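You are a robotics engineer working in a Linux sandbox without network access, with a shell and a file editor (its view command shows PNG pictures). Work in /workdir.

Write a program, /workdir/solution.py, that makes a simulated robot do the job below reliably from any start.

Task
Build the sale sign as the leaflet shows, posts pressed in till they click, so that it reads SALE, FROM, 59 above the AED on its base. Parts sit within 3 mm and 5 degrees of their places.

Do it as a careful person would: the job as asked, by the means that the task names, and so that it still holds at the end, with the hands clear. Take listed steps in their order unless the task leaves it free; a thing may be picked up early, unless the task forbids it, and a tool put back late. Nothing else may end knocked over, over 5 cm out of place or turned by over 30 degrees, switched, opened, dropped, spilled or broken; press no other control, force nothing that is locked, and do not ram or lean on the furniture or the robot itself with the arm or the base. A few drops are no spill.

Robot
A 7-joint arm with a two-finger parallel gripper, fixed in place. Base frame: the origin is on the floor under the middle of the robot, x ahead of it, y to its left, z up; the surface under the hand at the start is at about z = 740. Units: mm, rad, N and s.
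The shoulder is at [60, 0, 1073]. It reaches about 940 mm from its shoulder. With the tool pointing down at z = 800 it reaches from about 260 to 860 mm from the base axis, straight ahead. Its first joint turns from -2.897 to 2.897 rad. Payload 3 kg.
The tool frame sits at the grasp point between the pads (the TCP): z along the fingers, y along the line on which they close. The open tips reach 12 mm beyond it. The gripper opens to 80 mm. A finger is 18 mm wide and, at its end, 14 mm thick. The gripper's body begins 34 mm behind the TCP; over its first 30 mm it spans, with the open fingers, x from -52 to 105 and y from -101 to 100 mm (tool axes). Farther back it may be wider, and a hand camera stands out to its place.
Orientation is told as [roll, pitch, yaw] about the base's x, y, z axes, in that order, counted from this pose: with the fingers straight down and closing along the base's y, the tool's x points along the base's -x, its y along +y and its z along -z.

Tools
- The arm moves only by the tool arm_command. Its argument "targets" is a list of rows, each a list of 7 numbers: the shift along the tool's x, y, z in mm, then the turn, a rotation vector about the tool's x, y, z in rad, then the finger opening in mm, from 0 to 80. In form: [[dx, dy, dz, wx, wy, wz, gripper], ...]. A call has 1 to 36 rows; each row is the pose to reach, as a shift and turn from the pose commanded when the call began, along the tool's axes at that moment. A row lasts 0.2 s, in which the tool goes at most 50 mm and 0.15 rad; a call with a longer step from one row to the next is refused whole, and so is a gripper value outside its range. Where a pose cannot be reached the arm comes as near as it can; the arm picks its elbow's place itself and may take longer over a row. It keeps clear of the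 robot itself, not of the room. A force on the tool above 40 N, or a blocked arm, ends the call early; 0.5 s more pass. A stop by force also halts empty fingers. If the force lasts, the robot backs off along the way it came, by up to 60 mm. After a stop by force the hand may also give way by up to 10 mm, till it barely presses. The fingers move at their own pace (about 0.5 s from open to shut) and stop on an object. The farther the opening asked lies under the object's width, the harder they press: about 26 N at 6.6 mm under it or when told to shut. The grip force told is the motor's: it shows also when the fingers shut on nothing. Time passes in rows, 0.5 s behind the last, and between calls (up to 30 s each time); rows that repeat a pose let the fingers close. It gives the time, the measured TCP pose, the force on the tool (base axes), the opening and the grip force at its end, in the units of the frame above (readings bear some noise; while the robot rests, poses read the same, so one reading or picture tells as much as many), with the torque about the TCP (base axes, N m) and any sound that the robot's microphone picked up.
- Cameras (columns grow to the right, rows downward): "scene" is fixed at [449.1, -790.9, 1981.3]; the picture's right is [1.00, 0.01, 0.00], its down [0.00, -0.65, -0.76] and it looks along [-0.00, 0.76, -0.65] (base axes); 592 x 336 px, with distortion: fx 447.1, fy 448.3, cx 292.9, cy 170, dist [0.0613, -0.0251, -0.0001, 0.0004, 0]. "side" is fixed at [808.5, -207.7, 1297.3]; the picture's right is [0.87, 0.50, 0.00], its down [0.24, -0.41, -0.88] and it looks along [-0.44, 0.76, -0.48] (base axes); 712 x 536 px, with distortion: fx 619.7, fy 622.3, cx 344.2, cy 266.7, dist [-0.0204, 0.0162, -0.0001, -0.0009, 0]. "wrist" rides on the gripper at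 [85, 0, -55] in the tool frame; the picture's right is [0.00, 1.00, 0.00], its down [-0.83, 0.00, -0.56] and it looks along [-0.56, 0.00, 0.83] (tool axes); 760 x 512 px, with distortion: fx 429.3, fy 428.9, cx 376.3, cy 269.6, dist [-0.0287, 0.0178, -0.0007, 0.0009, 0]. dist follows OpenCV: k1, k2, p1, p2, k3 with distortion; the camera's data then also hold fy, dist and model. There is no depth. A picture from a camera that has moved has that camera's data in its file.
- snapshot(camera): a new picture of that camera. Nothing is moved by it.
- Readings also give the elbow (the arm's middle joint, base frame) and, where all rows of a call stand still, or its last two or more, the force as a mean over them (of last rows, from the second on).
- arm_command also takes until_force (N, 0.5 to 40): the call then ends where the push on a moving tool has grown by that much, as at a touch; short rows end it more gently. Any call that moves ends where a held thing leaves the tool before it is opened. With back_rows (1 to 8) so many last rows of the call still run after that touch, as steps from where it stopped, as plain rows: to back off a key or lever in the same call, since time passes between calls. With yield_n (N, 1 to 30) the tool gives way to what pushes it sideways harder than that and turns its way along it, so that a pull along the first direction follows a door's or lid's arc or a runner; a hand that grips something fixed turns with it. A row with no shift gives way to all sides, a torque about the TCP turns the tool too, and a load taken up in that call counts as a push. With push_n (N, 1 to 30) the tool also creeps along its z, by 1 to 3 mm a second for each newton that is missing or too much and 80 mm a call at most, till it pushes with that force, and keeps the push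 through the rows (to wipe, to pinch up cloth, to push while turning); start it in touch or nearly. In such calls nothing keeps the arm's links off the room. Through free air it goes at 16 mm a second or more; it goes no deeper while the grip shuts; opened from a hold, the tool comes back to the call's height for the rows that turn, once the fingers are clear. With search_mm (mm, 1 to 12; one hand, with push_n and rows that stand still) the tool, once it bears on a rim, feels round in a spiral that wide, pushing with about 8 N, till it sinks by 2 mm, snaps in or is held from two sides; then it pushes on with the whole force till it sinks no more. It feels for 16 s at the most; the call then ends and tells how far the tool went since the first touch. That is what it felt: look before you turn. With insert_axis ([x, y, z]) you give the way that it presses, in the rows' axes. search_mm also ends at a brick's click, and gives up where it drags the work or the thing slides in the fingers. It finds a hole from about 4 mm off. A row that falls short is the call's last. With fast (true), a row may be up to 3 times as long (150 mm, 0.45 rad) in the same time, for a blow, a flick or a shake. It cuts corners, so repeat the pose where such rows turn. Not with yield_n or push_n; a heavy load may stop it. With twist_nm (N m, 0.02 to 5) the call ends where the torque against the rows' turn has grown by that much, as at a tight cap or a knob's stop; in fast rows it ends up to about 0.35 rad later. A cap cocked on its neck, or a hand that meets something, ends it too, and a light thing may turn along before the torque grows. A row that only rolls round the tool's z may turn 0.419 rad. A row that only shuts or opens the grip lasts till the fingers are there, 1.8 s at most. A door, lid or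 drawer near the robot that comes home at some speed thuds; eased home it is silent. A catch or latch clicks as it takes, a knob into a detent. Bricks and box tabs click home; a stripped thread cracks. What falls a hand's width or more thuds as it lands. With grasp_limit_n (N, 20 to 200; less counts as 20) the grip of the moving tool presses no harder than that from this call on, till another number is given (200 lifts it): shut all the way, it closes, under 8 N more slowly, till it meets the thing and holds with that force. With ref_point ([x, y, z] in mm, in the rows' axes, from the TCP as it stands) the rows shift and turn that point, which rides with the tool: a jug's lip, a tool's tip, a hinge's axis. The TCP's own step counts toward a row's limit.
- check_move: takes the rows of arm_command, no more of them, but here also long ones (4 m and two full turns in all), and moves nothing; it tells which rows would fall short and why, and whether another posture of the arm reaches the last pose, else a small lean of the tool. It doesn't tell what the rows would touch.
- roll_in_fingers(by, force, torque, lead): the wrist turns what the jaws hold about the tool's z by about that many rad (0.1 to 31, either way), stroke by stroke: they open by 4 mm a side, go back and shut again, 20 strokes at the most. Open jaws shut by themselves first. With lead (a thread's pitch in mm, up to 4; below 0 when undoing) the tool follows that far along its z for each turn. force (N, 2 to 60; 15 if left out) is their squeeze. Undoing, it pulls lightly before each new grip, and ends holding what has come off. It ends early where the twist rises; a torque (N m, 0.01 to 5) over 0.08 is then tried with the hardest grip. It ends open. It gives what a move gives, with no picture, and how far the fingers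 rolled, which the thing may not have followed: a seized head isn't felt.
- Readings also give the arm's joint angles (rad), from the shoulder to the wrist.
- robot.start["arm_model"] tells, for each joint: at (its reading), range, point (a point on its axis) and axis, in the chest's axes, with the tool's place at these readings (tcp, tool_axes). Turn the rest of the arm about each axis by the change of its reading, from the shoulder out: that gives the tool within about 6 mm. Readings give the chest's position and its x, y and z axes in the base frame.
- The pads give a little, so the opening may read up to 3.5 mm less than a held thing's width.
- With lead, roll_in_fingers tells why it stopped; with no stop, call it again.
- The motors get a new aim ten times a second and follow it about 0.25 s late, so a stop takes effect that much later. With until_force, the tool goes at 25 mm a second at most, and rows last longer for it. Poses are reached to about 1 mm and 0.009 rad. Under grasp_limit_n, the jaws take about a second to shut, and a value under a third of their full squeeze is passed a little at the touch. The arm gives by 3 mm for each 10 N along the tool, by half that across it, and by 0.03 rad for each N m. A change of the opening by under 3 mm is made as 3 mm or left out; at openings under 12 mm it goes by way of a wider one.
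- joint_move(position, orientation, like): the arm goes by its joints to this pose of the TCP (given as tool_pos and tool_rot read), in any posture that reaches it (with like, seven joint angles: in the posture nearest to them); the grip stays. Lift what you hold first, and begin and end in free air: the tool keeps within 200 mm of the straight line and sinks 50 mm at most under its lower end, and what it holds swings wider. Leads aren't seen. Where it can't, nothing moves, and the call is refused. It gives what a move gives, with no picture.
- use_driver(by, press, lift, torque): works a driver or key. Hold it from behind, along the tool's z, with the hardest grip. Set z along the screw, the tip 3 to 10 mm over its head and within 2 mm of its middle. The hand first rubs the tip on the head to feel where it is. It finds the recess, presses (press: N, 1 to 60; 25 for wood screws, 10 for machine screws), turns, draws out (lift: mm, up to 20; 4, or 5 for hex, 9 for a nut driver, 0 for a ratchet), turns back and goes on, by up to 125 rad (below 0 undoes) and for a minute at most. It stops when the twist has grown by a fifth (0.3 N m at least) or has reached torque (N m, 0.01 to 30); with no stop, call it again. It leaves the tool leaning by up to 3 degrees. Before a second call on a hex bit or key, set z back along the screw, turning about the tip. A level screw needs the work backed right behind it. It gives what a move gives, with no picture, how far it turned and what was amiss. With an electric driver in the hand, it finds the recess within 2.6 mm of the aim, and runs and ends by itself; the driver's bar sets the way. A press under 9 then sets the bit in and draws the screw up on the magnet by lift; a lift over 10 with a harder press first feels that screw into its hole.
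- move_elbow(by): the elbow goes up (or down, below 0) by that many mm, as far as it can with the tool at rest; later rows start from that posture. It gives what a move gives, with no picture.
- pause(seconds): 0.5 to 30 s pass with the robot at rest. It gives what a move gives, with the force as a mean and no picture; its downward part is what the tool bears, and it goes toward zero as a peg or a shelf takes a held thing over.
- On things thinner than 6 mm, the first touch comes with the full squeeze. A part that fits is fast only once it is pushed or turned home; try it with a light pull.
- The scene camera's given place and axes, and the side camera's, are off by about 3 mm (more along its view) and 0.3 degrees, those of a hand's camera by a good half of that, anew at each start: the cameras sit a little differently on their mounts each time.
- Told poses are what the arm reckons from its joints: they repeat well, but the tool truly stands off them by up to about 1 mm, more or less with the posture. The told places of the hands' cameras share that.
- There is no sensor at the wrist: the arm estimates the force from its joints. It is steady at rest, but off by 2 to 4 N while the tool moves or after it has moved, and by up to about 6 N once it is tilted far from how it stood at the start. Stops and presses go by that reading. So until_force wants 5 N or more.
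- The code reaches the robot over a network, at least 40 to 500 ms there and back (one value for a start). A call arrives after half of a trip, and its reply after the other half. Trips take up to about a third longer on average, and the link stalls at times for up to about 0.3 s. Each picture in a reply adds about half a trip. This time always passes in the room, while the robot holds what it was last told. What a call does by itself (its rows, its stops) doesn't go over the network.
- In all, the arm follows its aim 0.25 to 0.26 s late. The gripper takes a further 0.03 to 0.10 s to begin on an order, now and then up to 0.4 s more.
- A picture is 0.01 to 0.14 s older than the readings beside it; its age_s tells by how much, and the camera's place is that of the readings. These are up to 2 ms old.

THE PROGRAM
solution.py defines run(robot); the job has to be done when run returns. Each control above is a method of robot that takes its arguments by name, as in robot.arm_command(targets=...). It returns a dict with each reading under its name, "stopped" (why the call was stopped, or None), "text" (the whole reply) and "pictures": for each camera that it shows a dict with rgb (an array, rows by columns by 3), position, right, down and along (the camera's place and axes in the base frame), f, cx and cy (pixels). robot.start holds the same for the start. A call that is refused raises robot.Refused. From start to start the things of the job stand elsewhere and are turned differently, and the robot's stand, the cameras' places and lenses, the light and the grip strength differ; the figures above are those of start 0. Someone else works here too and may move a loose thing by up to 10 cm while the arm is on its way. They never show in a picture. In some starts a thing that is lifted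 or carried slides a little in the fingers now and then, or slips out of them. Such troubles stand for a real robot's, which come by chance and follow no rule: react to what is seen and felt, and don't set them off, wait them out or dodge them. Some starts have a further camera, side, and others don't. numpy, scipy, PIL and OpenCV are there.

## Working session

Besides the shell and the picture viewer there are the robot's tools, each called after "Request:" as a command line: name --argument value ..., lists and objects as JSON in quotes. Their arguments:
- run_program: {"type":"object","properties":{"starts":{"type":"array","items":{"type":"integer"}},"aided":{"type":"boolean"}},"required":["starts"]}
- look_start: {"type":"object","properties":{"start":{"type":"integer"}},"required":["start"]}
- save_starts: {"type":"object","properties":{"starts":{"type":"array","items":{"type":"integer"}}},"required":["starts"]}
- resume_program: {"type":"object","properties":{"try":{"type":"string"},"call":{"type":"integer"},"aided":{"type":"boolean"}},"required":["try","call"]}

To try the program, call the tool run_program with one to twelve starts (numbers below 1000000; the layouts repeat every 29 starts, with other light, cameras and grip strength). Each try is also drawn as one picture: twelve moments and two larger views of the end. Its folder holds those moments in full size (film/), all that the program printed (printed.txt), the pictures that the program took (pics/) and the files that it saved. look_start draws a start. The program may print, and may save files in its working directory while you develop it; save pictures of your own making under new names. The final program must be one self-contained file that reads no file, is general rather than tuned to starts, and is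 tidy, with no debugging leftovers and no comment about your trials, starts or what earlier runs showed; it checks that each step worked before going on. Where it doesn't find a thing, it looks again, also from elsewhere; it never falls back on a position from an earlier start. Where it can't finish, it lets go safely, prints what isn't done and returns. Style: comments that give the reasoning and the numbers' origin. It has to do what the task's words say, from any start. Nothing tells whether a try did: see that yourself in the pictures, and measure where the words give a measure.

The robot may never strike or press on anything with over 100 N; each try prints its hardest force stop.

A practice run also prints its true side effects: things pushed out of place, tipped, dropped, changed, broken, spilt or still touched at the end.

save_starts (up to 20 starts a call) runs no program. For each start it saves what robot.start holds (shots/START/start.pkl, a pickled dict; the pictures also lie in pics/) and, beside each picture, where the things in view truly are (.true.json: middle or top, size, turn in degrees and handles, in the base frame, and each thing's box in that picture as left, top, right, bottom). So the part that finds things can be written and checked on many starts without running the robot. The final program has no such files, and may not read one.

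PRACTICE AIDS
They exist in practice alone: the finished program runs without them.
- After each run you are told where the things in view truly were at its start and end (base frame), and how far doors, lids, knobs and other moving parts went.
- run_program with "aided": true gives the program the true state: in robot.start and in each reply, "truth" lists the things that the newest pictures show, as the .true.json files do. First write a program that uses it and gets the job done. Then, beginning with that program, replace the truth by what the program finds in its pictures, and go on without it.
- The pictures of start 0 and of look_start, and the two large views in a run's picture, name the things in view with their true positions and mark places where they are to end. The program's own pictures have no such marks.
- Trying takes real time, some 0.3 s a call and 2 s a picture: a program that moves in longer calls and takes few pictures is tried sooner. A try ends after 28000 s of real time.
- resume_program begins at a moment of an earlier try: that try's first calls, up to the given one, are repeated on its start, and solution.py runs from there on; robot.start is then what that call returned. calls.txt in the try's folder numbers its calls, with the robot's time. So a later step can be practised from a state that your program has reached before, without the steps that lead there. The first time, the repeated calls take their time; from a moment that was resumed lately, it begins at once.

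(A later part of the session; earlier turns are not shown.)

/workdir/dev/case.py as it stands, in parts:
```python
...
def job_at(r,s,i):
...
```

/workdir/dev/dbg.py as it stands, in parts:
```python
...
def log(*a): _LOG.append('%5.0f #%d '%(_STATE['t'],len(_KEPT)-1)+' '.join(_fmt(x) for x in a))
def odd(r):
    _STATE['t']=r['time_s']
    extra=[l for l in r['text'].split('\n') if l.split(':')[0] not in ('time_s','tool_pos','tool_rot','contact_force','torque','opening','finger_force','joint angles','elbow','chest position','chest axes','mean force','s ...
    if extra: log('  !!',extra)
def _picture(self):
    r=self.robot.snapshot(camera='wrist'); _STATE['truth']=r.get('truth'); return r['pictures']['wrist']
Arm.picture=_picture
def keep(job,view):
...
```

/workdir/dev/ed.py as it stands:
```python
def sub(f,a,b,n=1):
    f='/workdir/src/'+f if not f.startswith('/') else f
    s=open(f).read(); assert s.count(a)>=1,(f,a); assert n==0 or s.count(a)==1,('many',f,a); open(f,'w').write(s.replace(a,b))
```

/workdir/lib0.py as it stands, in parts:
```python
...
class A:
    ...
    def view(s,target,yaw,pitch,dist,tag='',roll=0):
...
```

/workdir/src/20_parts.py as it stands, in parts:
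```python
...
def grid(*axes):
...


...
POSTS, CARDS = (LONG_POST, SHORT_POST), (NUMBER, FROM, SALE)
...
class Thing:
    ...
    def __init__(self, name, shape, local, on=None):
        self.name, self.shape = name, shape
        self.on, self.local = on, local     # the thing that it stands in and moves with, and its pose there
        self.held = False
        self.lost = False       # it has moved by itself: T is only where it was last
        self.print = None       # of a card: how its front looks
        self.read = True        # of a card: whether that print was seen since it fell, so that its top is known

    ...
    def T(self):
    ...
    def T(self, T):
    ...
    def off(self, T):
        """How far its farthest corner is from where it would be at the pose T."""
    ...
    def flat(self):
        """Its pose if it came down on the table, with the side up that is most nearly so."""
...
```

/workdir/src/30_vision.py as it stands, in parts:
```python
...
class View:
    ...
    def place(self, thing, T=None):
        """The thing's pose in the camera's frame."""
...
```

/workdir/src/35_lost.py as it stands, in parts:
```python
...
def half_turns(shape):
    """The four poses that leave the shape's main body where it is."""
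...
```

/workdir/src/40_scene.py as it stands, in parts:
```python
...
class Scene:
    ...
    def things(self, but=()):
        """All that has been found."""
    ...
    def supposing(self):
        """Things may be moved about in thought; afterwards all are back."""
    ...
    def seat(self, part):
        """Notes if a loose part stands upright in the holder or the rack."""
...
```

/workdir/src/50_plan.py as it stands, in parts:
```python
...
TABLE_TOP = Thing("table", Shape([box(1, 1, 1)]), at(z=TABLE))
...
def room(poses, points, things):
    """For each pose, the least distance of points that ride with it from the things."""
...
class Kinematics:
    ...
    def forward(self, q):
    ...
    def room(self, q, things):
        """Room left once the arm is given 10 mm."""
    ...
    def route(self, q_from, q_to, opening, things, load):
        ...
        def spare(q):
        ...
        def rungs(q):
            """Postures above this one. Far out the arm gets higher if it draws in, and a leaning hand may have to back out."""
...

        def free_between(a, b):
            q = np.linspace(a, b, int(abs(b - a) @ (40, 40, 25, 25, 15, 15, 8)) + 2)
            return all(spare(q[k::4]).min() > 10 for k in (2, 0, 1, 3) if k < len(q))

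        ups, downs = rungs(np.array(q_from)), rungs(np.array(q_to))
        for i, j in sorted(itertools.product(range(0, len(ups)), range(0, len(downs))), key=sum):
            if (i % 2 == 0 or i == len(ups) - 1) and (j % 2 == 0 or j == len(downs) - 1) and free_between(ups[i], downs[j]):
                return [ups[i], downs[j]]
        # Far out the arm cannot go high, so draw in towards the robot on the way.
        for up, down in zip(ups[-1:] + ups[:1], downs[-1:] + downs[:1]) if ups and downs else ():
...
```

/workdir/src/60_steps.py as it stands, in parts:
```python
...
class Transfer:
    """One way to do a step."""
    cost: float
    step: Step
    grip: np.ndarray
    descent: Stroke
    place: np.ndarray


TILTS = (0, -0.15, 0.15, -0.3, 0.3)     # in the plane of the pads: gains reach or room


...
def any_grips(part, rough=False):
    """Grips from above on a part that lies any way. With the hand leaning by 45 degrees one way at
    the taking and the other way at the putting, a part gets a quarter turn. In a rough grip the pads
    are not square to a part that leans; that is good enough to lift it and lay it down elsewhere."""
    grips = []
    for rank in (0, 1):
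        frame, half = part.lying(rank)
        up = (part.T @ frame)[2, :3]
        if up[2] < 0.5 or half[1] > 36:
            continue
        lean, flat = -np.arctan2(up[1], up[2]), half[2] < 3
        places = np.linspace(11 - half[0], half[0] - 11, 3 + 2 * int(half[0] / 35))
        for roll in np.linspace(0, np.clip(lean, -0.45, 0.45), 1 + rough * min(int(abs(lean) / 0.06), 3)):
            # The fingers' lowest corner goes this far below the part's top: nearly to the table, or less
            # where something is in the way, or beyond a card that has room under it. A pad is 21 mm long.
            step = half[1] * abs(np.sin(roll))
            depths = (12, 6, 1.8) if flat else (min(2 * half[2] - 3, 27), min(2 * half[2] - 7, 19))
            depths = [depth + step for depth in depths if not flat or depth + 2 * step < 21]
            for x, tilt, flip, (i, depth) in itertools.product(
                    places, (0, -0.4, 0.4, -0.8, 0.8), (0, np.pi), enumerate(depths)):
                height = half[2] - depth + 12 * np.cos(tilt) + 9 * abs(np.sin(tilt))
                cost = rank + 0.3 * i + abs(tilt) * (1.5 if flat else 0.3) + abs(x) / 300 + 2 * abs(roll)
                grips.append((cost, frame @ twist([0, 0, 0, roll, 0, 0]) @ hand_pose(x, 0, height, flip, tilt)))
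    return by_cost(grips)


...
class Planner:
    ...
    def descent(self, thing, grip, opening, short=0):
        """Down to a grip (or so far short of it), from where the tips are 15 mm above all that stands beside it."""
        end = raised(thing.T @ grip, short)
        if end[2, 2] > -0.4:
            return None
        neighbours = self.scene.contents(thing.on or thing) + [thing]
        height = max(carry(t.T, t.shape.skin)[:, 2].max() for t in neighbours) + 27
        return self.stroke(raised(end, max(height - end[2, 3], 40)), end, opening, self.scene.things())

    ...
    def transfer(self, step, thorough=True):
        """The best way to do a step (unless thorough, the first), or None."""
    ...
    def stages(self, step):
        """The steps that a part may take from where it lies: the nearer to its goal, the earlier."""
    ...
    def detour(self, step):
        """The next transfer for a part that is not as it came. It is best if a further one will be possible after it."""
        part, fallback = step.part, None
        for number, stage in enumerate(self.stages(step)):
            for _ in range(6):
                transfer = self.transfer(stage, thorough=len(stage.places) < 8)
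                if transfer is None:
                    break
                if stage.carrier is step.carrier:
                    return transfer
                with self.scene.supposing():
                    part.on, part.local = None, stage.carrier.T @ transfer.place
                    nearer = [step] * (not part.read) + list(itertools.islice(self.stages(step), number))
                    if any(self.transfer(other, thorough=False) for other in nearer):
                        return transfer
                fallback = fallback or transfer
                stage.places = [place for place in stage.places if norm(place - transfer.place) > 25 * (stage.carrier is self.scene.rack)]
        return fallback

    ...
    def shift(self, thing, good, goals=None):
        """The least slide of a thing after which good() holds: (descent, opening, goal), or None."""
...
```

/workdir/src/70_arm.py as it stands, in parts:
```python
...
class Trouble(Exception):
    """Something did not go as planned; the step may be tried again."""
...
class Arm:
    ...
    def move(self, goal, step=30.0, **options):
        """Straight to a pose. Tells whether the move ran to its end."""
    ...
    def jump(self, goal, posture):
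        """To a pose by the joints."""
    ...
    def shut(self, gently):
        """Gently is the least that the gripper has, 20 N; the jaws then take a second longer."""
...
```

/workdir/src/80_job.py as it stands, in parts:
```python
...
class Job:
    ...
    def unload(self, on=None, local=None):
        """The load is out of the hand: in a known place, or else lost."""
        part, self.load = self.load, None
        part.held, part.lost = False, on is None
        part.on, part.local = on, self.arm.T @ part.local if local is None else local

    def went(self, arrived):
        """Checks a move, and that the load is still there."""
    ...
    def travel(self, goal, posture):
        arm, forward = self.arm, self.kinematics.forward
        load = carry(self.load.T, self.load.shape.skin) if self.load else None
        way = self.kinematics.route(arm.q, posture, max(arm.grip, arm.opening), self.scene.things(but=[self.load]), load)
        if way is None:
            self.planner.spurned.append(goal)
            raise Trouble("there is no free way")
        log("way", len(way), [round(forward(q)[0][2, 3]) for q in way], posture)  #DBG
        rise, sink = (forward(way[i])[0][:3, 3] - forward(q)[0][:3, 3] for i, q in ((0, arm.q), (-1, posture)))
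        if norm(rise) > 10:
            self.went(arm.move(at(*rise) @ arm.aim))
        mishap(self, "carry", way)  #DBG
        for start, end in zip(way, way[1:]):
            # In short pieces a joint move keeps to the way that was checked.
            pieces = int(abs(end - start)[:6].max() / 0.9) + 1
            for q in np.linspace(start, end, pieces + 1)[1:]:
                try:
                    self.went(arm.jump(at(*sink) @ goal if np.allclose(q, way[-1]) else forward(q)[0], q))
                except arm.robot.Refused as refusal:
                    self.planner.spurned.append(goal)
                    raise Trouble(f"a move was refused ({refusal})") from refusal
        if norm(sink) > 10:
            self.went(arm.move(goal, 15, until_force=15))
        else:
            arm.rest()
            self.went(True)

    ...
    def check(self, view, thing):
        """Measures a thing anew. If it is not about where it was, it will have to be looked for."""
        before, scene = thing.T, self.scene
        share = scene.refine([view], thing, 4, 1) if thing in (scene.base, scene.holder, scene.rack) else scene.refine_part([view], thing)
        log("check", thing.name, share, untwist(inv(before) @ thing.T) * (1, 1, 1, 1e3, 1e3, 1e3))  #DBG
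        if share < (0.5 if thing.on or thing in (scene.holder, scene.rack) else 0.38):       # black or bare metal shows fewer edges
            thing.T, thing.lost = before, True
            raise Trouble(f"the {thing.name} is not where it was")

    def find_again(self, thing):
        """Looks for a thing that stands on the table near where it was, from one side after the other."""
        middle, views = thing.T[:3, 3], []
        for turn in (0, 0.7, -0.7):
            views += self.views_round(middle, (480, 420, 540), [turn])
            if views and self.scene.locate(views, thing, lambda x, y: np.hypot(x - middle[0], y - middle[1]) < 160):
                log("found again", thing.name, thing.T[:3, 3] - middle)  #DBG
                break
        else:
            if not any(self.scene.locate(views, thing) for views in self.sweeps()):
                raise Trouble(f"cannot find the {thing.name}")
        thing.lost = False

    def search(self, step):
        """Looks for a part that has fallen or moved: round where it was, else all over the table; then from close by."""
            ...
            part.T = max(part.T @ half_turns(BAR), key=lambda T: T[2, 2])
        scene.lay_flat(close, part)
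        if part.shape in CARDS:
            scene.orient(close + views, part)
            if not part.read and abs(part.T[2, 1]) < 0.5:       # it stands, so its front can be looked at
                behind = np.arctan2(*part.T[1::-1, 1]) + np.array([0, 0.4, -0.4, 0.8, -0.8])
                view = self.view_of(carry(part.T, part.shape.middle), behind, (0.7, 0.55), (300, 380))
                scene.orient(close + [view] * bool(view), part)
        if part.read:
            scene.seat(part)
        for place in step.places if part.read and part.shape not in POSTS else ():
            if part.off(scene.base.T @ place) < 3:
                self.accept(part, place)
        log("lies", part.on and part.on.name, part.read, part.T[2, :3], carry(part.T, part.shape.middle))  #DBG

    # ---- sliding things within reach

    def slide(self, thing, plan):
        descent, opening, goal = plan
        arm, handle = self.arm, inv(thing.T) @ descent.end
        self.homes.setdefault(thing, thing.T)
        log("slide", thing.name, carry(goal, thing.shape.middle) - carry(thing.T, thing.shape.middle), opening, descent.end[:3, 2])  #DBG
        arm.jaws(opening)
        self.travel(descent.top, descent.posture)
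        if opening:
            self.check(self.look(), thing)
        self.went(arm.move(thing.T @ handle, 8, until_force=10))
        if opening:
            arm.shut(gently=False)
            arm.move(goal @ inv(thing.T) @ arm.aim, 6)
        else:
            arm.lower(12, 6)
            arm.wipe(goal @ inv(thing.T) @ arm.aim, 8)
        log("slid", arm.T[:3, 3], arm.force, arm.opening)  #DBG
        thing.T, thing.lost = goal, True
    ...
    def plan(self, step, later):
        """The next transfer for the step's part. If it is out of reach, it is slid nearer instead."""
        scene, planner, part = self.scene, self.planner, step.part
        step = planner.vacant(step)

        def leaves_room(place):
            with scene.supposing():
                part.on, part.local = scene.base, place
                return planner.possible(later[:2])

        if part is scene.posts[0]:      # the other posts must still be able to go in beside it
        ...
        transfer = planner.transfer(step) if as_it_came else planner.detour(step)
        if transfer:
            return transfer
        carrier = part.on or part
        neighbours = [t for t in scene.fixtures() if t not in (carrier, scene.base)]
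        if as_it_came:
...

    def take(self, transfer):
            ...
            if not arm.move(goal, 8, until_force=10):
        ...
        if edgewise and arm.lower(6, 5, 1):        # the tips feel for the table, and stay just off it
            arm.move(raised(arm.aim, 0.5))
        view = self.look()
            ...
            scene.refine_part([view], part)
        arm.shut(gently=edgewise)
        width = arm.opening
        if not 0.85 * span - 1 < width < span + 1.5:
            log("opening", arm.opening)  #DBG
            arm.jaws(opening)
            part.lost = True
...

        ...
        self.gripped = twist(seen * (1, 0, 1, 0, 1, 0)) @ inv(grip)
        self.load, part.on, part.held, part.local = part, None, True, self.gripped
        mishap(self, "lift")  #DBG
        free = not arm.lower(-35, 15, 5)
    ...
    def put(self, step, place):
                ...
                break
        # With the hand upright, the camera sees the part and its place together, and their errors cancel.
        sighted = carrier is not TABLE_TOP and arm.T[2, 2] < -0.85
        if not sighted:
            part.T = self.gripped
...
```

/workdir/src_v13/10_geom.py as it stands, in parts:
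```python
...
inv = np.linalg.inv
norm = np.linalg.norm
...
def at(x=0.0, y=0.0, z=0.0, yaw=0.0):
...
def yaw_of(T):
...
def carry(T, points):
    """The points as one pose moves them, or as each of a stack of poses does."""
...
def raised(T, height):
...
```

```bash
cd /workdir/dev && cat > e.py <<'EOF'
from ed import sub
sub('80_job.py','''            # In short pieces a joint move keeps to the way that was checked.
            pieces = int(abs(end - start)[:6].max() / 0.9) + 1
''','''            # In short pieces a joint move keeps to the way that was checked. An upright hand may spin freely.
            lean = norm(forward(np.array([start, end]))[:, :2, 2], axis=1).max()
            pieces = int((abs(end - start) * np.r_[np.ones(6), 1.5 * lean]).max() / 0.9) + 1
''')
sub('80_job.py','''                try:
                    self.went(arm.jump(''','''                _STATE["leg"] = (arm.q, q)  #DBG
                try:
                    self.went(arm.jump(''')
sub('/workdir/dev/dbg.py','''    if extra: log('  !!',extra)
''','''    if extra: log('  !!',extra)
    leg=_STATE.pop('leg',None)
    if leg and r['stopped']: log('  LEG',leg[0],leg[1],np.array(r['joint angles']))
''')
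sub('50_plan.py','''        def free_between(a, b):
            q = np.linspace(a, b, int(abs(b - a) @ (40, 40, 25, 25, 15, 15, 8)) + 2)
            return all(spare(q[k::4]).min() > 10 for k in (2, 0, 1, 3) if k < len(q))

        ups, downs = rungs(np.array(q_from)), rungs(np.array(q_to))
        for i, j in sorted(itertools.product(range(0, len(ups)), range(0, len(downs))), key=sum):
            if (i % 2 == 0 or i == len(ups) - 1) and (j % 2 == 0 or j == len(downs) - 1) and free_between(ups[i], downs[j]):
                return [ups[i], downs[j]]
''','''        def free_between(a, b, margin=10):
            q = np.linspace(a, b, int(abs(b - a) @ (40, 40, 25, 25, 15, 15, 8)) + 2)
            return all(spare(q[k::4]).min() > margin for k in (2, 0, 1, 3) if k < len(q))

        ups, downs = rungs(np.array(q_from)), rungs(np.array(q_to))
        pairs = sorted(itertools.product(*({*range(0, len(rung), 2), len(rung) - 1} - {-1} for rung in (ups, downs))), key=sum)
        for margin, (i, j) in itertools.product((24, 10), pairs):
            if spare(np.array([ups[i], downs[j]])).min() > margin and free_between(ups[i], downs[j], margin):
                return [ups[i], downs[j]]
''')
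sub('80_job.py','''        arm.shut(gently=edgewise)
''','''        arm.shut(gently=edgewise)
        if arm.stopped:     # the tips have scraped on something
            arm.move(raised(arm.aim, 0.7))
            arm.shut(gently=edgewise)
''')
sub('80_job.py','arm.move(raised(arm.aim, 0.5))','arm.move(raised(arm.aim, 0.8))')
sub('80_job.py','''        # With the hand upright, the camera sees the part and its place together, and their errors cancel.
        sighted = carrier is not TABLE_TOP and arm.T[2, 2] < -0.85
''','''        # If the camera looks down, it sees the part and its place together, and their errors cancel.
        sighted = carrier is not TABLE_TOP and min(arm.T[2, 2], view.told[2, 2]) < -0.85
''')
sub('60_steps.py','''    place: np.ndarray


TILTS''','''    place: np.ndarray
    hopeful: bool = True    # whether the part will get on from there


TILTS''')
sub('60_steps.py','fallback = fallback or transfer','fallback = fallback or dataclasses.replace(transfer, hopeful=False)')
sub('60_steps.py','''    # ---- sliding things within reach

    def possible''','''    # ---- sliding things within reach

    def fetch_store(self, step):
        """A slide of the rack or the holder, after which a loose part could be stood in it: (thing, slide), or None."""
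        store = self.scene.holder if step.part.shape in POSTS else self.scene.rack
        towards = np.arctan2(*(self.kinematics.shoulder - store.T[:3, 3])[1::-1])
        goals = [at(far * np.cos(towards + side), far * np.sin(towards + side)) @ store.T @ at(yaw=turn)
                 for far, side, turn in grid((50, 100, 150), (0, 0.6, -0.6), (0, 0.3, -0.3))]
        slide = self.shift(store, lambda: any(self.transfer(s, thorough=False) for s in self.stages(step) if s.carrier is store), goals)
        return slide and (store, slide)

    def possible''')
sub('80_job.py','''        if transfer:
            return transfer
        carrier = part.on or part
''','''        if transfer and not transfer.hopeful and transfer.step.carrier is TABLE_TOP and part is not scene.bar:
            fetch = planner.fetch_store(step) if part.off(part.flat()) < 1 else None
            if fetch:
                return self.slide(*fetch)
        if transfer:
            return transfer
        carrier = part.on or part
''')
EOF
python e.py; cat > t_d.py <<'EOF'
from case import *
r,s,i=map(int,sys.argv[1:4])
J,v=job_at(r,s,i); S=J.scene; P=J.planner; step=next(st for st in J.steps if st.part.on is not S.base); part=step.part
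print(part.name,part.T[2,:3].round(2),carry(part.T,part.shape.middle).round(0),part.read)
def slide(th,pl): print('SLIDE',th.name,pl[1],(carry(pl[2],th.shape.middle)-carry(th.T,th.shape.middle)).round(0),pl[0].end[:3,2].round(2)); th.T=pl[2]; th in S.parts and setattr(th,'T',th.flat())
J.slide=slide
for n in range(7):
    t=time.time()
    try: tr=J.plan(step,[])
    except GiveUp as e: print(e,time.time()-t); break
    if not tr: print('  t',time.time()-t); continue
    print(tr.step.carrier.name,tr.hopeful,round(tr.cost,2),tr.grip[:3,3].round(0),'take',(part.T@tr.grip)[:3,2].round(2),'put',(tr.step.carrier.T@tr.place@tr.grip)[:3,2].round(2),tr.place[:3,3].round(0),tr.place[2,:3].round(1),'t %.1f'%(time.time()-t))
    if tr.step.carrier is S.base: break
    part.on,part.local=None,tr.step.carrier.T@tr.place
    if tr.step.carrier is not TABLE_TOP: part.read=True
    S.seat(part)
EOF
for c in "23 21 45" "23 18 85" "23 18 72" "22 21 -1" "22 27 -1" "22 13 -1" "23 24 -1"; do echo "== $c"; python t_d.py $c; done
```

```text
== 23 21 45
5 [0. 1. 0.] [373. 353. 742.] False
table True 2.05 [ 0. 12. 50.] take [ 0.  0. -1.] put [ 0.  0. -1.] [-30. 622.   2.] [0. 1. 0.] t 3.2
card rack True 2.03 [ 0. 14. 89.] take [-0.39  0.   -0.92] put [ 0.79  0.47 -0.39] [108.  62.   8.] [0. 0. 1.] t 1.8
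base True 1.4 [-4.  0. 93.] take [ 0.  0. -1.] put [ 0.  0. -1.] [-41.   0.  34.] [0. 0. 1.] t 0.5
== 23 18 85
FROM [ 1.    0.03 -0.  ] [584. 418. 824.] True
table True 0.99 [61.  0. 20.] take [-0.03 -0.   -1.  ] put [ 0.  0. -1.] [ 486. -470.   76.] [1. 0. 0.] t 17.5
table True 0.12 [61.  0. 20.] take [ 0.  0. -1.] put [ 0.  0. -1.] [ 486. -470.   76.] [1. 0. 0.] t 18.7
table True 0.12 [61.  0. 20.] take [ 0.  0. -1.] put [ 0.  0. -1.] [ 486. -470.   76.] [1. 0. 0.] t 17.9
table True 0.12 [61.  0. 20.] take [ 0.  0. -1.] put [ 0.  0. -1.] [ 486. -470.   76.] [1. 0. 0.] t 18.1
table True 0.12 [61.  0. 20.] take [ 0.  0. -1.] put [ 0.  0. -1.] [ 486. -470.   76.] [1. 0. 0.] t 18.3
table True 0.12 [61.  0. 20.] take [ 0.  0. -1.] put [ 0.  0. -1.] [ 486. -470.   76.] [1. 0. 0.] t 18.1
table True 0.12 [61.  0. 20.] take [ 0.  0. -1.] put [ 0.  0. -1.] [ 486. -470.   76.] [1. 0. 0.] t 18.3
== 23 18 72
FROM [0. 1. 0.] [495. -36. 742.] False
table True 2.54 [ 0. 12. 20.] take [ 0.  0. -1.] put [ 0.  0. -1.] [ 506. -450.    2.] [0. 1. 0.] t 19.4
table True 1.37 [ 0. 12. 20.] take [ 0.  0. -1.] put [ 0.  0. -1.] [ 506. -450.    2.] [0. 1. 0.] t 20.0
table True 1.37 [ 0. 12. 20.] take [ 0.  0. -1.] put [ 0.  0. -1.] [ 506. -450.    2.] [0. 1. 0.] t 19.4
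table True 1.37 [ 0. 12. 20.] take [ 0.  0. -1.] put [ 0.  0. -1.] [ 506. -450.    2.] [0. 1. 0.] t 18.8
table True 1.37 [ 0. 12. 20.] take [ 0.  0. -1.] put [ 0.  0. -1.] [ 506. -450.    2.] [0. 1. 0.] t 19.4
table True 1.37 [ 0. 12. 20.] take [ 0.  0. -1.] put [ 0.  0. -1.] [ 506. -450.    2.] [0. 1. 0.] t 20.7
table True 1.37 [ 0. 12. 20.] take [ 0.  0. -1.] put [ 0.  0. -1.] [ 506. -450.    2.] [0. 1. 0.] t 21.3
== 22 21 -1
FROM [ 0.03 -0.97  0.23] [483. 579. 754.] True
SLIDE card rack 38 [-70.  14.   0.] [ 0.  0. -1.]
  t 10.4674813747406
SLIDE FROM 0 [-54.  18.   0.] [ 0.21 -0.12 -0.97]
  t 6.302205801010132
card rack True 1.54 [-22. -12.  20.] take [ 0.  0. -1.] put [0.94 0.33 0.  ] [-128.  -62.   84.] [-1.  0.  0.] t 1.8
card rack True 0.74 [-64.   0.  20.] take [-0.24  0.68 -0.7 ] put [-0.23  0.66 -0.72] [ 86. -62.   8.] [0. 0. 1.] t 0.8
base True 0.96 [-15.   0.  33.] take [ 0.  0. -1.] put [ 0.  0. -1.] [  0.   0. 134.] [0. 0. 1.] t 0.5
== 22 27 -1
9 [0. 1. 0.] [349. 588. 742.] False
SLIDE 9 0 [-180. -108.    0.] [ 0.24 -0.42 -0.88]
  t 7.285588264465332
card rack True 2.61 [ 0. 12. 70.] take [ 0.  0. -1.] put [0.9  0.43 0.  ] [-108.  -62.    8.] [0. 0. 1.] t 0.2
base True 1.54 [ 0.  0. 93.] take [ 0.  0. -1.] put [ 0.  0. -1.] [41.  0. 34.] [0. 0. 1.] t 0.8
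== 22 13 -1
9 [0.54 0.84 0.  ] [500. 406. 759.] False
SLIDE 9 0 [  90. -126.    0.] [-0.78  0.   -0.62]
  t 7.614059686660767
card rack True 5.48 [ 0. 12. 70.] take [ 0.  0. -1.] put [0.84 0.55 0.  ] [-108.  -62.    8.] [0. 0. 1.] t 0.4
base True 1.53 [ 0.  0. 93.] take [ 0.  0. -1.] put [ 0.  0. -1.] [41.  0. 34.] [0. 0. 1.] t 0.7
== 23 24 -1
SALE [0. 1. 0.] [595. 574. 742.] False
the SALE cannot be brought within reach 13.891108274459839
```

```bash
cd /workdir/dev && cat > t_e.py <<'EOF'
from case import *
r,s,i=map(int,sys.argv[1:4])
J,v=job_at(r,s,i); S=J.scene; P=J.planner; step=next(st for st in J.steps if st.part.on is not S.base); part=step.part
print(carry(inv(S.room.T),[S.rack.T[:3,3],S.base.T[:3,3]]).round(0),yaw_of(inv(S.room.T)@S.rack.T))
for n,stage in enumerate(P.stages(step)):
    if stage.carrier is not S.rack: continue
    for place in stage.places:
        t=time.time(); tr=P.transfer(dataclasses.replace(stage,places=[place]),thorough=False)
        if not tr: continue
        t1=time.time()
        with S.supposing():
            part.on,part.local=None,S.rack.T@place
            nx=[P.transfer(o,thorough=False) for o in itertools.islice(P.stages(step),n)]
        print(n,carry(place,part.shape.middle).round(0),place[:3,0].round(0),place[:3,1].round(0),[x and (carry(x.place,part.shape.middle).round(0)) for x in nx],round(t1-t,1),round(time.time()-t1,1))
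EOF
python t_e.py 23 18 72
```

```text
[[-319. -127.    0.]
 [   2.  -61.    0.]] 0.049381925648352545
1 [-108.  -62.   84.] [-0.  0.  1.] [-0. -1.  0.] [None] 0.1 2.7
1 [-108.  -62.   84.] [-0.  0. -1.] [-0. -1.  0.] [None] 0.1 2.0
1 [-108.   -2.   84.] [-0.  0.  1.] [-0. -1.  0.] [None] 0.1 2.6
1 [-108.   -2.   84.] [-0.  0. -1.] [-0. -1.  0.] [None] 0.1 1.8
1 [-108.   62.   84.] [-0.  0.  1.] [-0. -1.  0.] [None] 0.1 2.1
1 [-108.   62.   84.] [-0.  0. -1.] [-0. -1.  0.] [None] 0.1 1.0
1 [-86. -62.  84.] [-0.  0.  1.] [-0. -1.  0.] [None] 0.1 2.8
1 [-86. -62.  84.] [-0.  0. -1.] [-0. -1.  0.] [None] 0.1 2.1
1 [-86.  62.  84.] [-0.  0.  1.] [-0. -1.  0.] [None] 0.3 2.1
1 [-86.  62.  84.] [-0.  0. -1.] [-0. -1.  0.] [None] 0.3 1.1
1 [-65. -62.  84.] [-0.  0.  1.] [-0. -1.  0.] [None] 0.1 2.8
1 [-65. -62.  84.] [-0.  0. -1.] [-0. -1.  0.] [None] 0.1 2.1
1 [-65.  62.  84.] [-0.  0.  1.] [-0. -1.  0.] [None] 0.3 2.5
1 [-65.  62.  84.] [-0.  0. -1.] [-0. -1.  0.] [None] 0.3 1.6
1 [-43. -62.  84.] [-0.  0.  1.] [-0. -1.  0.] [None] 0.1 2.9
1 [-43. -62.  84.] [-0.  0. -1.] [-0. -1.  0.] [None] 0.1 2.6
1 [-22. -62.  84.] [-0.  0.  1.] [-0. -1.  0.] [None] 0.1 2.9
1 [-22. -62.  84.] [-0.  0. -1.] [-0. -1.  0.] [None] 0.1 2.8
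1 [  0. -62.  84.] [-0.  0.  1.] [-0. -1.  0.] [None] 0.1 2.9
1 [  0. -62.  84.] [-0.  0. -1.] [-0. -1.  0.] [None] 0.1 2.8
1 [ 22. -62.  84.] [-0.  0.  1.] [-0. -1.  0.] [None] 0.1 2.8
1 [ 22. -62.  84.] [-0.  0. -1.] [-0. -1.  0.] [None] 0.1 2.8
1 [ 43. -62.  84.] [-0.  0.  1.] [-0. -1.  0.] [None] 0.1 2.8
1 [ 43. -62.  84.] [-0.  0. -1.] [-0. -1.  0.] [None] 0.1 2.7
1 [ 65. -62.  84.] [-0.  0.  1.] [-0. -1.  0.] [None] 0.1 2.8
1 [ 65. -62.  84.] [-0.  0. -1.] [-0. -1.  0.] [None] 0.1 2.8
1 [65. 62. 84.] [-0.  0.  1.] [-0. -1.  0.] [None] 0.3 2.7
1 [65. 62. 84.] [-0.  0. -1.] [-0. -1.  0.] [None] 0.2 2.5
1 [ 86. -62.  84.] [-0.  0.  1.] [-0. -1.  0.] [None] 0.1 2.6
1 [ 86. -62.  84.] [-0.  0. -1.] [-0. -1.  0.] [None] 0.1 2.6
1 [86. 62. 84.] [-0.  0.  1.] [-0. -1.  0.] [None] 0.3 2.6
1 [86. 62. 84.] [-0.  0. -1.] [-0. -1.  0.] [None] 0.2 2.2
1 [108. -62.  84.] [-0.  0.  1.] [-0. -1.  0.] [None] 0.1 2.1
1 [108. -62.  84.] [-0.  0. -1.] [-0. -1.  0.] [None] 0.1 2.6
1 [108.  62.  84.] [-0.  0.  1.] [-0. -1.  0.] [None] 0.3 2.2
1 [108.  62.  84.] [-0.  0. -1.] [-0. -1.  0.] [None] 0.2 2.2
```

```bash
cd /workdir/dev && cat > e.py <<'EOF'
from ed import sub
sub('60_steps.py','        if end[2, 2] > -0.4:\n','        if end[2, 2] > 0.1:\n')
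sub('60_steps.py','''                    places, (0, -0.4, 0.4, -0.8, 0.8), (0, np.pi), enumerate(depths)):''','''                    places, (0, -0.4, 0.4, -0.8, 0.8) + (-1.15, 1.15) * int(half[2] > 30), (0, np.pi), enumerate(depths)):''')
sub('60_steps.py','''        for number, stage in enumerate(self.stages(step)):
            for _ in range(6):
''','''        for number, stage in enumerate(self.stages(step)):
            if stage.carrier is TABLE_TOP and fallback:
                break
            for _ in range(6):
''')
sub('60_steps.py','if norm(place - transfer.place) > 25 * (stage.carrier is self.scene.rack)]','if norm(place - transfer.place) > 70 * (stage.carrier is self.scene.rack)]')
sub('20_parts.py','''        self.print = None ''','''        self.vouched = False    # it was thought lost, but was found where it had been
        self.print = None ''')
sub('80_job.py','''        if share < (0.5 if thing.on or thing in (scene.holder, scene.rack) else 0.38):       # black or bare metal shows fewer edges
            thing.T, thing.lost = before, True
            raise Trouble(f"the {thing.name} is not where it was")
''','''        if share < (0.5 if thing.on or thing in (scene.holder, scene.rack) else 0.38):       # black or bare metal shows fewer edges
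            thing.T, thing.lost = before, not thing.vouched
            if thing.lost:
                raise Trouble(f"the {thing.name} is not where it was")
''')
sub('80_job.py','''        middle, views = thing.T[:3, 3], []
''','''        last, middle, views = thing.T, thing.T[:3, 3], []
''')
sub('80_job.py','''        thing.lost = False

    def search''','''        thing.lost, thing.vouched = False, thing.off(last) < 3

    def search''')
sub('80_job.py','''        if part.read:
            scene.seat(part)
''','''        part.vouched = any(part.off(last @ turn) < 4 for turn in half_turns(part.shape))
        if part.read:
            scene.seat(part)
''')
sub('80_job.py','''        self.load, part.on, part.held, part.local = part, None, True, self.gripped
''','''        self.load, part.on, part.held, part.local = part, None, True, self.gripped
''')
sub('80_job.py','''        part, self.load = self.load, None
''','''        part, self.load = self.load, None
        for thing in self.scene.things():
            thing.vouched = False
''')
EOF
python e.py; for c in "23 21 45" "23 18 85" "23 18 72" "23 13 120" "23 27 126" "23 14 120"; do echo "== $c"; python t_d.py $c; done
```

```text
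== 23 21 45
5 [0. 1. 0.] [373. 353. 742.] False
card rack False 2.57 [ 0. 12. 70.] take [ 0.  0. -1.] put [0.86 0.51 0.  ] [-108.  -62.    8.] [0. 0. 1.] t 2.3
SLIDE card rack 38 [  0. -28.   0.] [ 0.  0. -1.]
  t 0.5364630222320557
base True 1.41 [-4.  0. 93.] take [ 0.  0. -1.] put [ 0.  0. -1.] [-41.   0.  34.] [0. 0. 1.] t 0.5
== 23 18 85
FROM [ 1.    0.03 -0.  ] [584. 418. 824.] True
base True 1.72 [57. -0. 33.] take [-0.05  1.    0.  ] put [ 0.  0. -1.] [  0.   0. 134.] [0. 0. 1.] t 0.3
== 23 18 72
FROM [0. 1. 0.] [495. -36. 742.] False
card rack True 2.69 [ 0. 12. 20.] take [ 0.  0. -1.] put [1.   0.05 0.  ] [ 85. -62.  84.] [-1.  0.  0.] t 9.6
base True 1.76 [-36.   0.  33.] take [ 0.05 -1.   -0.  ] put [ 0.  0. -1.] [  0.   0. 134.] [0. 0. 1.] t 0.3
== 23 13 120
SALE [-0.   -1.    0.01] [240. 710. 764.] True
card rack True 0.49 [ 0. -2. 25.] take [ 0.01 -0.   -1.  ] put [0.83 0.56 0.  ] [-133.  -62.   84.] [-1.  0.  0.] t 6.7
card rack True 0.44 [-64.   0.  39.] take [-0.4  0.6 -0.7] put [ 0.39 -0.58 -0.72] [ 22. -62.   8.] [0. 0. 1.] t 1.6
base True 0.05 [15. -0. 43.] take [ 0.  0. -1.] put [ 0.  0. -1.] [  0.   0. 174.] [0. 0. 1.] t 0.1
== 23 27 126
SALE [ 0. -1.  0.] [343. 616. 742.] True
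card rack True 2.41 [  0. -12.  25.] take [ 0.  0. -1.] put [0.8 0.6 0. ] [-133.  -62.   84.] [-1.  0.  0.] t 3.4
base True 0.26 [-36.   0.  43.] take [-0.6  0.8 -0. ] put [ 0.  0. -1.] [  0.   0. 174.] [0. 0. 1.] t 0.2
== 23 14 120
SALE [-1.    0.07  0.  ] [170. 732. 823.] False
card rack True 1.44 [-61.   0.  25.] take [-0.06 -0.04 -1.  ] put [ 0. -0. -1.] [-133.  -62.   84.] [-1.  0.  0.] t 1.7
base True 0.44 [-36.   0.  43.] take [-0.52  0.85 -0.  ] put [ 0.  0. -1.] [  0.   0. 174.] [0. 0. 1.] t 0.2
```

```bash
cd /workdir && cat build.sh && wc -l src/*.py && cat /tmp/p.py && cat src/00_head.py src/10_geom.py src/20_parts.py
```

```text
#!/bin/bash
cd /workdir
if [ "$1" = final ]; then cat src/*.py | grep -v '#DBG' > solution.py; else cat src/*.py dev/dbg.py $1 > solution.py; fi
python -m py_compile solution.py && wc -l solution.py
     9 src/00_head.py
    67 src/10_geom.py
   137 src/20_parts.py
   346 src/30_vision.py
   143 src/35_lost.py
   220 src/40_scene.py
   197 src/50_plan.py
   374 src/60_steps.py
    75 src/70_arm.py
   608 src/80_job.py
  2176 total
_PLAN.update(drop=0.3,slide=0.1,only=["5","9","FROM","SALE","top bar"])
import contextlib
import dataclasses
import functools
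import itertools

import cv2
import numpy as np
from scipy.spatial.transform import Rotation

# ----------------------------------------------------------------------------
# Rigid poses (4 x 4 matrices)
# ----------------------------------------------------------------------------

UP = np.array([0.0, 0.0, 1.0])
FINGERS_DOWN = np.diag([-1.0, 1.0, -1.0])   # the tool's axes at roll = pitch = yaw = 0
inv = np.linalg.inv
norm = np.linalg.norm


def pose(position=(0, 0, 0), axes=None):
    T = np.eye(4)
    T[:3, 3] = position
    if axes is not None:
        u, _, vt = np.linalg.svd(axes)       # told axes are rounded: square them up
        T[:3, :3] = u @ vt
    return T


def twist(v):
    """The pose made of a shift v[:3] and a rotation vector v[3:]; or one pose for each row of v."""
    v = np.array(v, float)
    T = np.zeros(v.shape[:-1] + (4, 4))
    T[..., :3, :3] = cv2.Rodrigues(v[3:])[0] if v.ndim == 1 else Rotation.from_rotvec(v[:, 3:]).as_matrix()
    T[..., :3, 3], T[..., 3, 3] = v[..., :3], 1
    return T


def untwist(T):
    return np.r_[T[:3, 3], Rotation.from_matrix(T[:3, :3]).as_rotvec()]


def at(x=0.0, y=0.0, z=0.0, yaw=0.0):
    return twist([x, y, z, 0, 0, yaw])


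def yaw_of(T):
    return float(np.arctan2(T[1, 0], T[0, 0]))


def wrap(angle):
    return (angle + np.pi) % (2 * np.pi) - np.pi


def carry(T, points):
    """The points as one pose moves them, or as each of a stack of poses does."""
    return np.asarray(points, float) @ T[..., :3, :3].swapaxes(-1, -2) + (T[:3, 3] if T.ndim == 2 else T[:, None, :3, 3])


def unit(v):
    return v / (norm(v, axis=-1, keepdims=True) + 1e-9)


def raised(T, height):
    return at(z=height) @ T


def between(A, B, share):
    """The pose that lies this share of the straight way from A to B."""
    return A @ twist(untwist(inv(A) @ B) * share)


def hand_pose(x, y, z, yaw=0.0, pitch=0.0, roll=0.0):
    """Fingers down, closing along the y of a frame turned by yaw; the camera is on its -x side."""
    return at(x, y, z, yaw) @ twist([0, 0, 0, 0, pitch, 0]) @ twist([0, 0, 0, roll, 0, 0]) @ pose(axes=FINGERS_DOWN)


# ----------------------------------------------------------------------------
# The kit. Sizes (mm) are measured on the parts; where they lie is found anew.
# ----------------------------------------------------------------------------

TABLE = 740.0


def box(x, y, z):
    """Bounds (2 x 3) from three pairs; a single number is a half width."""
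    return np.array([(-s, s) if np.isscalar(s) else sorted(s) for s in (x, y, z)], float).T


def grid(*axes):
    return np.stack(np.meshgrid(*axes, indexing="ij"), -1).reshape(-1, len(axes)).astype(float)


def skin(boxes, step):
    """Points all over the faces of the boxes."""
    points = []
    for low, high in boxes:
        p = grid(*[np.linspace(a, b, int(np.ceil((b - a) / step)) + 1) for a, b in zip(low, high)])
        points.append(p[((p == low) | (p == high)).any(1)])
    return np.vstack(points)


class Shape:
    """A union of boxes: `boxes` give the edges that a camera sees, `hull` the room it takes."""

    def __init__(self, boxes, hull=None, step=4.0):
        self.boxes = np.array(boxes)
        self.hull = self.boxes if hull is None else np.array(hull)
        self.middle, self.size = self.hull[0].mean(0), self.hull[0, 1] - self.hull[0, 0]     # of its main body
        self.skin = skin(self.hull, max(step, 8))
        self.low, self.high = self.hull[:, 0].min(0), self.hull[:, 1].max(0)
        axes, rows = np.eye(3), []
        for b, k, i, j in itertools.product(self.boxes, range(3), (0, 1), (0, 1)):
            u, v, length = (k + 1) % 3, (k + 2) % 3, b[1, k] - b[0, k]
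            count = max(4, int(length / step))       # short edges tell as much as long ones
            inset = min(length * 0.35, step / 2)
            p = np.zeros((count, 3))
            p[:, k], p[:, u], p[:, v] = np.linspace(b[0, k] + inset, b[1, k] - inset, count), b[i, u], b[j, v]
            # Where boxes meet flush there is no edge to see.
            out_u, out_v = 0.1 * (2 * i - 1) * axes[u], 0.1 * (2 * j - 1) * axes[v]
            one, other, both = (self.holds(p + d) for d in (out_u - out_v, out_v - out_u, out_u + out_v))
            p = p[~(one | other | both) | ((one != other) & both)]
            rows.append(np.c_[p, np.tile(np.r_[axes[k], 10 * out_u, 10 * out_v], (len(p), 1))])
        self.edge, self.along, *self.faces = np.hsplit(np.vstack(rows), 4)     # faces: the two that meet there

    def holds(self, points):
        p = points[:, None]
        return ((p > self.boxes[:, 0]) & (p < self.boxes[:, 1])).all(-1).any(1)


def socket_block(half_x, half_y, z, sockets):
    """A block along x with a 16 x 12 socket at each of these places."""
    ends = [-half_x] + [x + side for x in sockets for side in (-8, 8)] + [half_x]
    return ([box(half_x, (side * 6, side * half_y), z) for side in (-1, 1)]
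            + [box(ends[i:i + 2], 6, z) for i in range(0, len(ends), 2)])


def post_shape(height, pin):
    """An H section with a groove to either side, counted from the shoulder over its tenon."""
    tenon = box(7.5, 5.5, (-TENON, 0))
    pins = [box(3, 3, (height, height + pin - 2))] if pin else []      # round, and pointed: a box of about its look
    return Shape([box(11, (2, 8), (0, height)), box(11, (-8, -2), (0, height)), box(5, 2, (0, height)), tenon] + pins,
                 [box(11, 8, (0, height)), tenon, box(3.5, 3.5, (0, height + pin))], step=3)


TENON, PIN = 18.0, 13.0
LONG, SHORT = 192.0, 98.0               # the posts from shoulder to top
BASE_TOP, HOLDER_TOP, RACK_FLOOR, RAIL_TOP = 34.0, 29.0, 8.0, 22.0
POST_X = 82.0                           # the outer sockets of the base, and the bar's holes
HOLDER_X = 60.0
SLOTS = (-62.5, -2.5, 62.5)             # the rack's slots, from its front to its back

# The things on the table have their origin on it, under their middle, and face their own -y.
BASE = Shape([box(110, 50, (0, 12.5))] + socket_block(100, 20, (12.5, BASE_TOP), (-POST_X, 0, POST_X)),
             [box(110, 50, (0, 12.5)), box(100, 20, (0, BASE_TOP))])
HOLDER = Shape([box(100, 35, (0, 10))] + socket_block(90, 20, (10, HOLDER_TOP), (-HOLDER_X, 0, HOLDER_X)),
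               [box(100, 35, (0, 10)), box(90, 20, (10, HOLDER_TOP))])
RACK = Shape([box(124.5, 87, (0, RACK_FLOOR))]
             + [box(124.5, (y + side * 2.5, y + side * 10), (RACK_FLOOR, RAIL_TOP)) for y in SLOTS for side in (-1, 1)],
             [box(125, 87.5, (0, RACK_FLOOR))] + [box(125, (y - 10.5, y + 10.5), (0, RAIL_TOP)) for y in SLOTS], step=6)
BAR = Shape([box(98, 11, (0, 16))], step=3)
LONG_POST, SHORT_POST = post_shape(LONG, PIN), post_shape(SHORT, 0)
# Cards stand on their origin, printed on the -y face.
NUMBER, FROM, SALE = (Shape([box(w / 2, 1.5, (0, h))], step=3) for w, h in ((70, 100), (152, 40), (152, 50)))
POSTS, CARDS = (LONG_POST, SHORT_POST), (NUMBER, FROM, SALE)
# Counted from the middle of the table top: a wall at its left end, and the kit's carton in the corner there.
TABLE_HALF = np.array([600.0, 400.0])
ROOM = Shape([box((-800, -600), 1500, (-700, 1200)), box((-600, -280), (190, 400), (0, 100))], step=200)
LEAFLET_SIZE, LEAFLET_LEAN = (420.0, 297.0), 0.47     # an A3 board that leans back


class Thing:
    """A shape at a pose T: in the base frame, or in the tool frame while it is held."""

    def __init__(self, name, shape, local, on=None):
        self.name, self.shape = name, shape
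        self.on, self.local = on, local     # the thing that it stands in and moves with, and its pose there
        self.held = False
        self.lost = False       # it has moved by itself: T is only where it was last
        self.vouched = False    # it was thought lost, but was found where it had been
        self.print = None       # of a card: how its front looks
        self.read = True        # of a card: whether that print was seen since it fell, so that its top is known

    @property
    def T(self):
        return self.local if self.on is None else self.on.T @ self.local

    @T.setter
    def T(self, T):
        self.local = T if self.on is None else inv(self.on.T) @ T

    def corners(self, T=None):
        return carry(self.T if T is None else T, grid(*self.shape.hull[0].T))

    def off(self, T):
        """How far its farthest corner is from where it would be at the pose T."""
        return norm(self.corners() - self.corners(T), axis=1).max()

    def lying(self, rank=0):
        """A frame in its middle, with z along its most (or second most) upright axis and x along the
        longer of the other two; and its half sizes in that frame."""
        size, axes = self.shape.size, np.eye(3)
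        k = np.argsort(-abs(self.T[2, :3]))[rank]
        x, z = axes[(size * (1 - axes[k])).argmax()], axes[k] * np.sign(self.T[2, k])
        frame = pose(self.shape.middle, np.array([x, np.cross(z, x), z]).T)
        return frame, size @ abs(frame[:3, :3]) / 2

    def flat(self):
        """Its pose if it came down on the table, with the side up that is most nearly so."""
        frame, half = self.lying()
        T = self.T @ frame
        return at(*T[:2, 3], TABLE + half[2], yaw_of(T)) @ inv(frame)
```

```bash
cd /workdir && cat src/70_arm.py
```

```text
# ----------------------------------------------------------------------------
# Moving
# ----------------------------------------------------------------------------

class Trouble(Exception):
    """Something did not go as planned; the step may be tried again."""


class GiveUp(Exception):
    """The job cannot be finished."""


class Arm:
    """The robot's controls, in terms of tool poses."""

    def __init__(self, robot):
        self.robot, self.grip, self.clicks = robot, 80.0, 0
        self.note(robot.start)
        self.aim = self.T

    def note(self, reply):
        self.T = pose(reply["tool_pos"], Rotation.from_euler("xyz", reply["tool_rot"]).as_matrix() @ FINGERS_DOWN)
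        self.q, self.opening = np.array(reply["joint angles"]), reply["opening"]
        self.force, self.stopped = np.array(reply["contact_force"]), reply["stopped"]
        heard = [line for line in reply["text"].splitlines() if line.startswith("heard")]
        self.clicks += any("snap" in line or "click" in line for line in heard)
        if self.stopped:        # the robot then takes the pose that it has as the commanded one
            self.aim = self.T
        odd(reply)  #DBG

    def move(self, goal, step=30.0, **options):
        """Straight to a pose. Tells whether the move ran to its end."""
        while True:
            change = untwist(inv(self.aim) @ goal)
            count = int(max(norm(change[:3]) / step, norm(change[3:]) / 0.1)) + 1
            rows = [[*(change * (i + 1) / count).tolist(), self.grip] for i in range(min(count, 36))]
            self.aim = self.aim @ twist(rows[-1][:6])
            self.note(self.robot.arm_command(targets=rows, **options))
            if self.stopped or count <= 36:
                return not self.stopped

    def lower(self, depth, force, step=3.0):
        """Down (or up) till a touch with this force. Tells whether there was one."""
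        return not self.move(raised(self.aim, -depth), step, until_force=force)

    def wipe(self, goal, force):
        """Sideways to a pose, pressing down with this force; the robot sets the height."""
        self.move(goal, 7, push_n=force, insert_axis=(-self.aim[2, :3]).tolist())
        self.aim = self.T

    def jump(self, goal, posture):
        """To a pose by the joints."""
        turn = Rotation.from_matrix(goal[:3, :3] @ FINGERS_DOWN).as_euler("xyz")
        reply = self.robot.joint_move(position=goal[:3, 3].tolist(), orientation=turn.tolist(), like=posture.tolist())
        self.aim = goal
        self.note(reply)
        return not self.stopped

    def jaws(self, opening):
        if opening != self.grip:
            self.grip = float(opening)
            self.note(self.robot.arm_command(targets=[[0, 0, 0, 0, 0, 0, self.grip]]))

    def shut(self, gently):
        """Gently is the least that the gripper has, 20 N; the jaws then take a second longer."""
        self.grip = 0.0
        self.note(self.robot.arm_command(targets=[[0] * 7] * (8 if gently else 1), grasp_limit_n=20 if gently else 200))

    def rest(self, seconds=0.5):
        self.note(self.robot.pause(seconds=seconds))

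    def picture(self):
        return self.robot.snapshot(camera="wrist")["pictures"]["wrist"]
```

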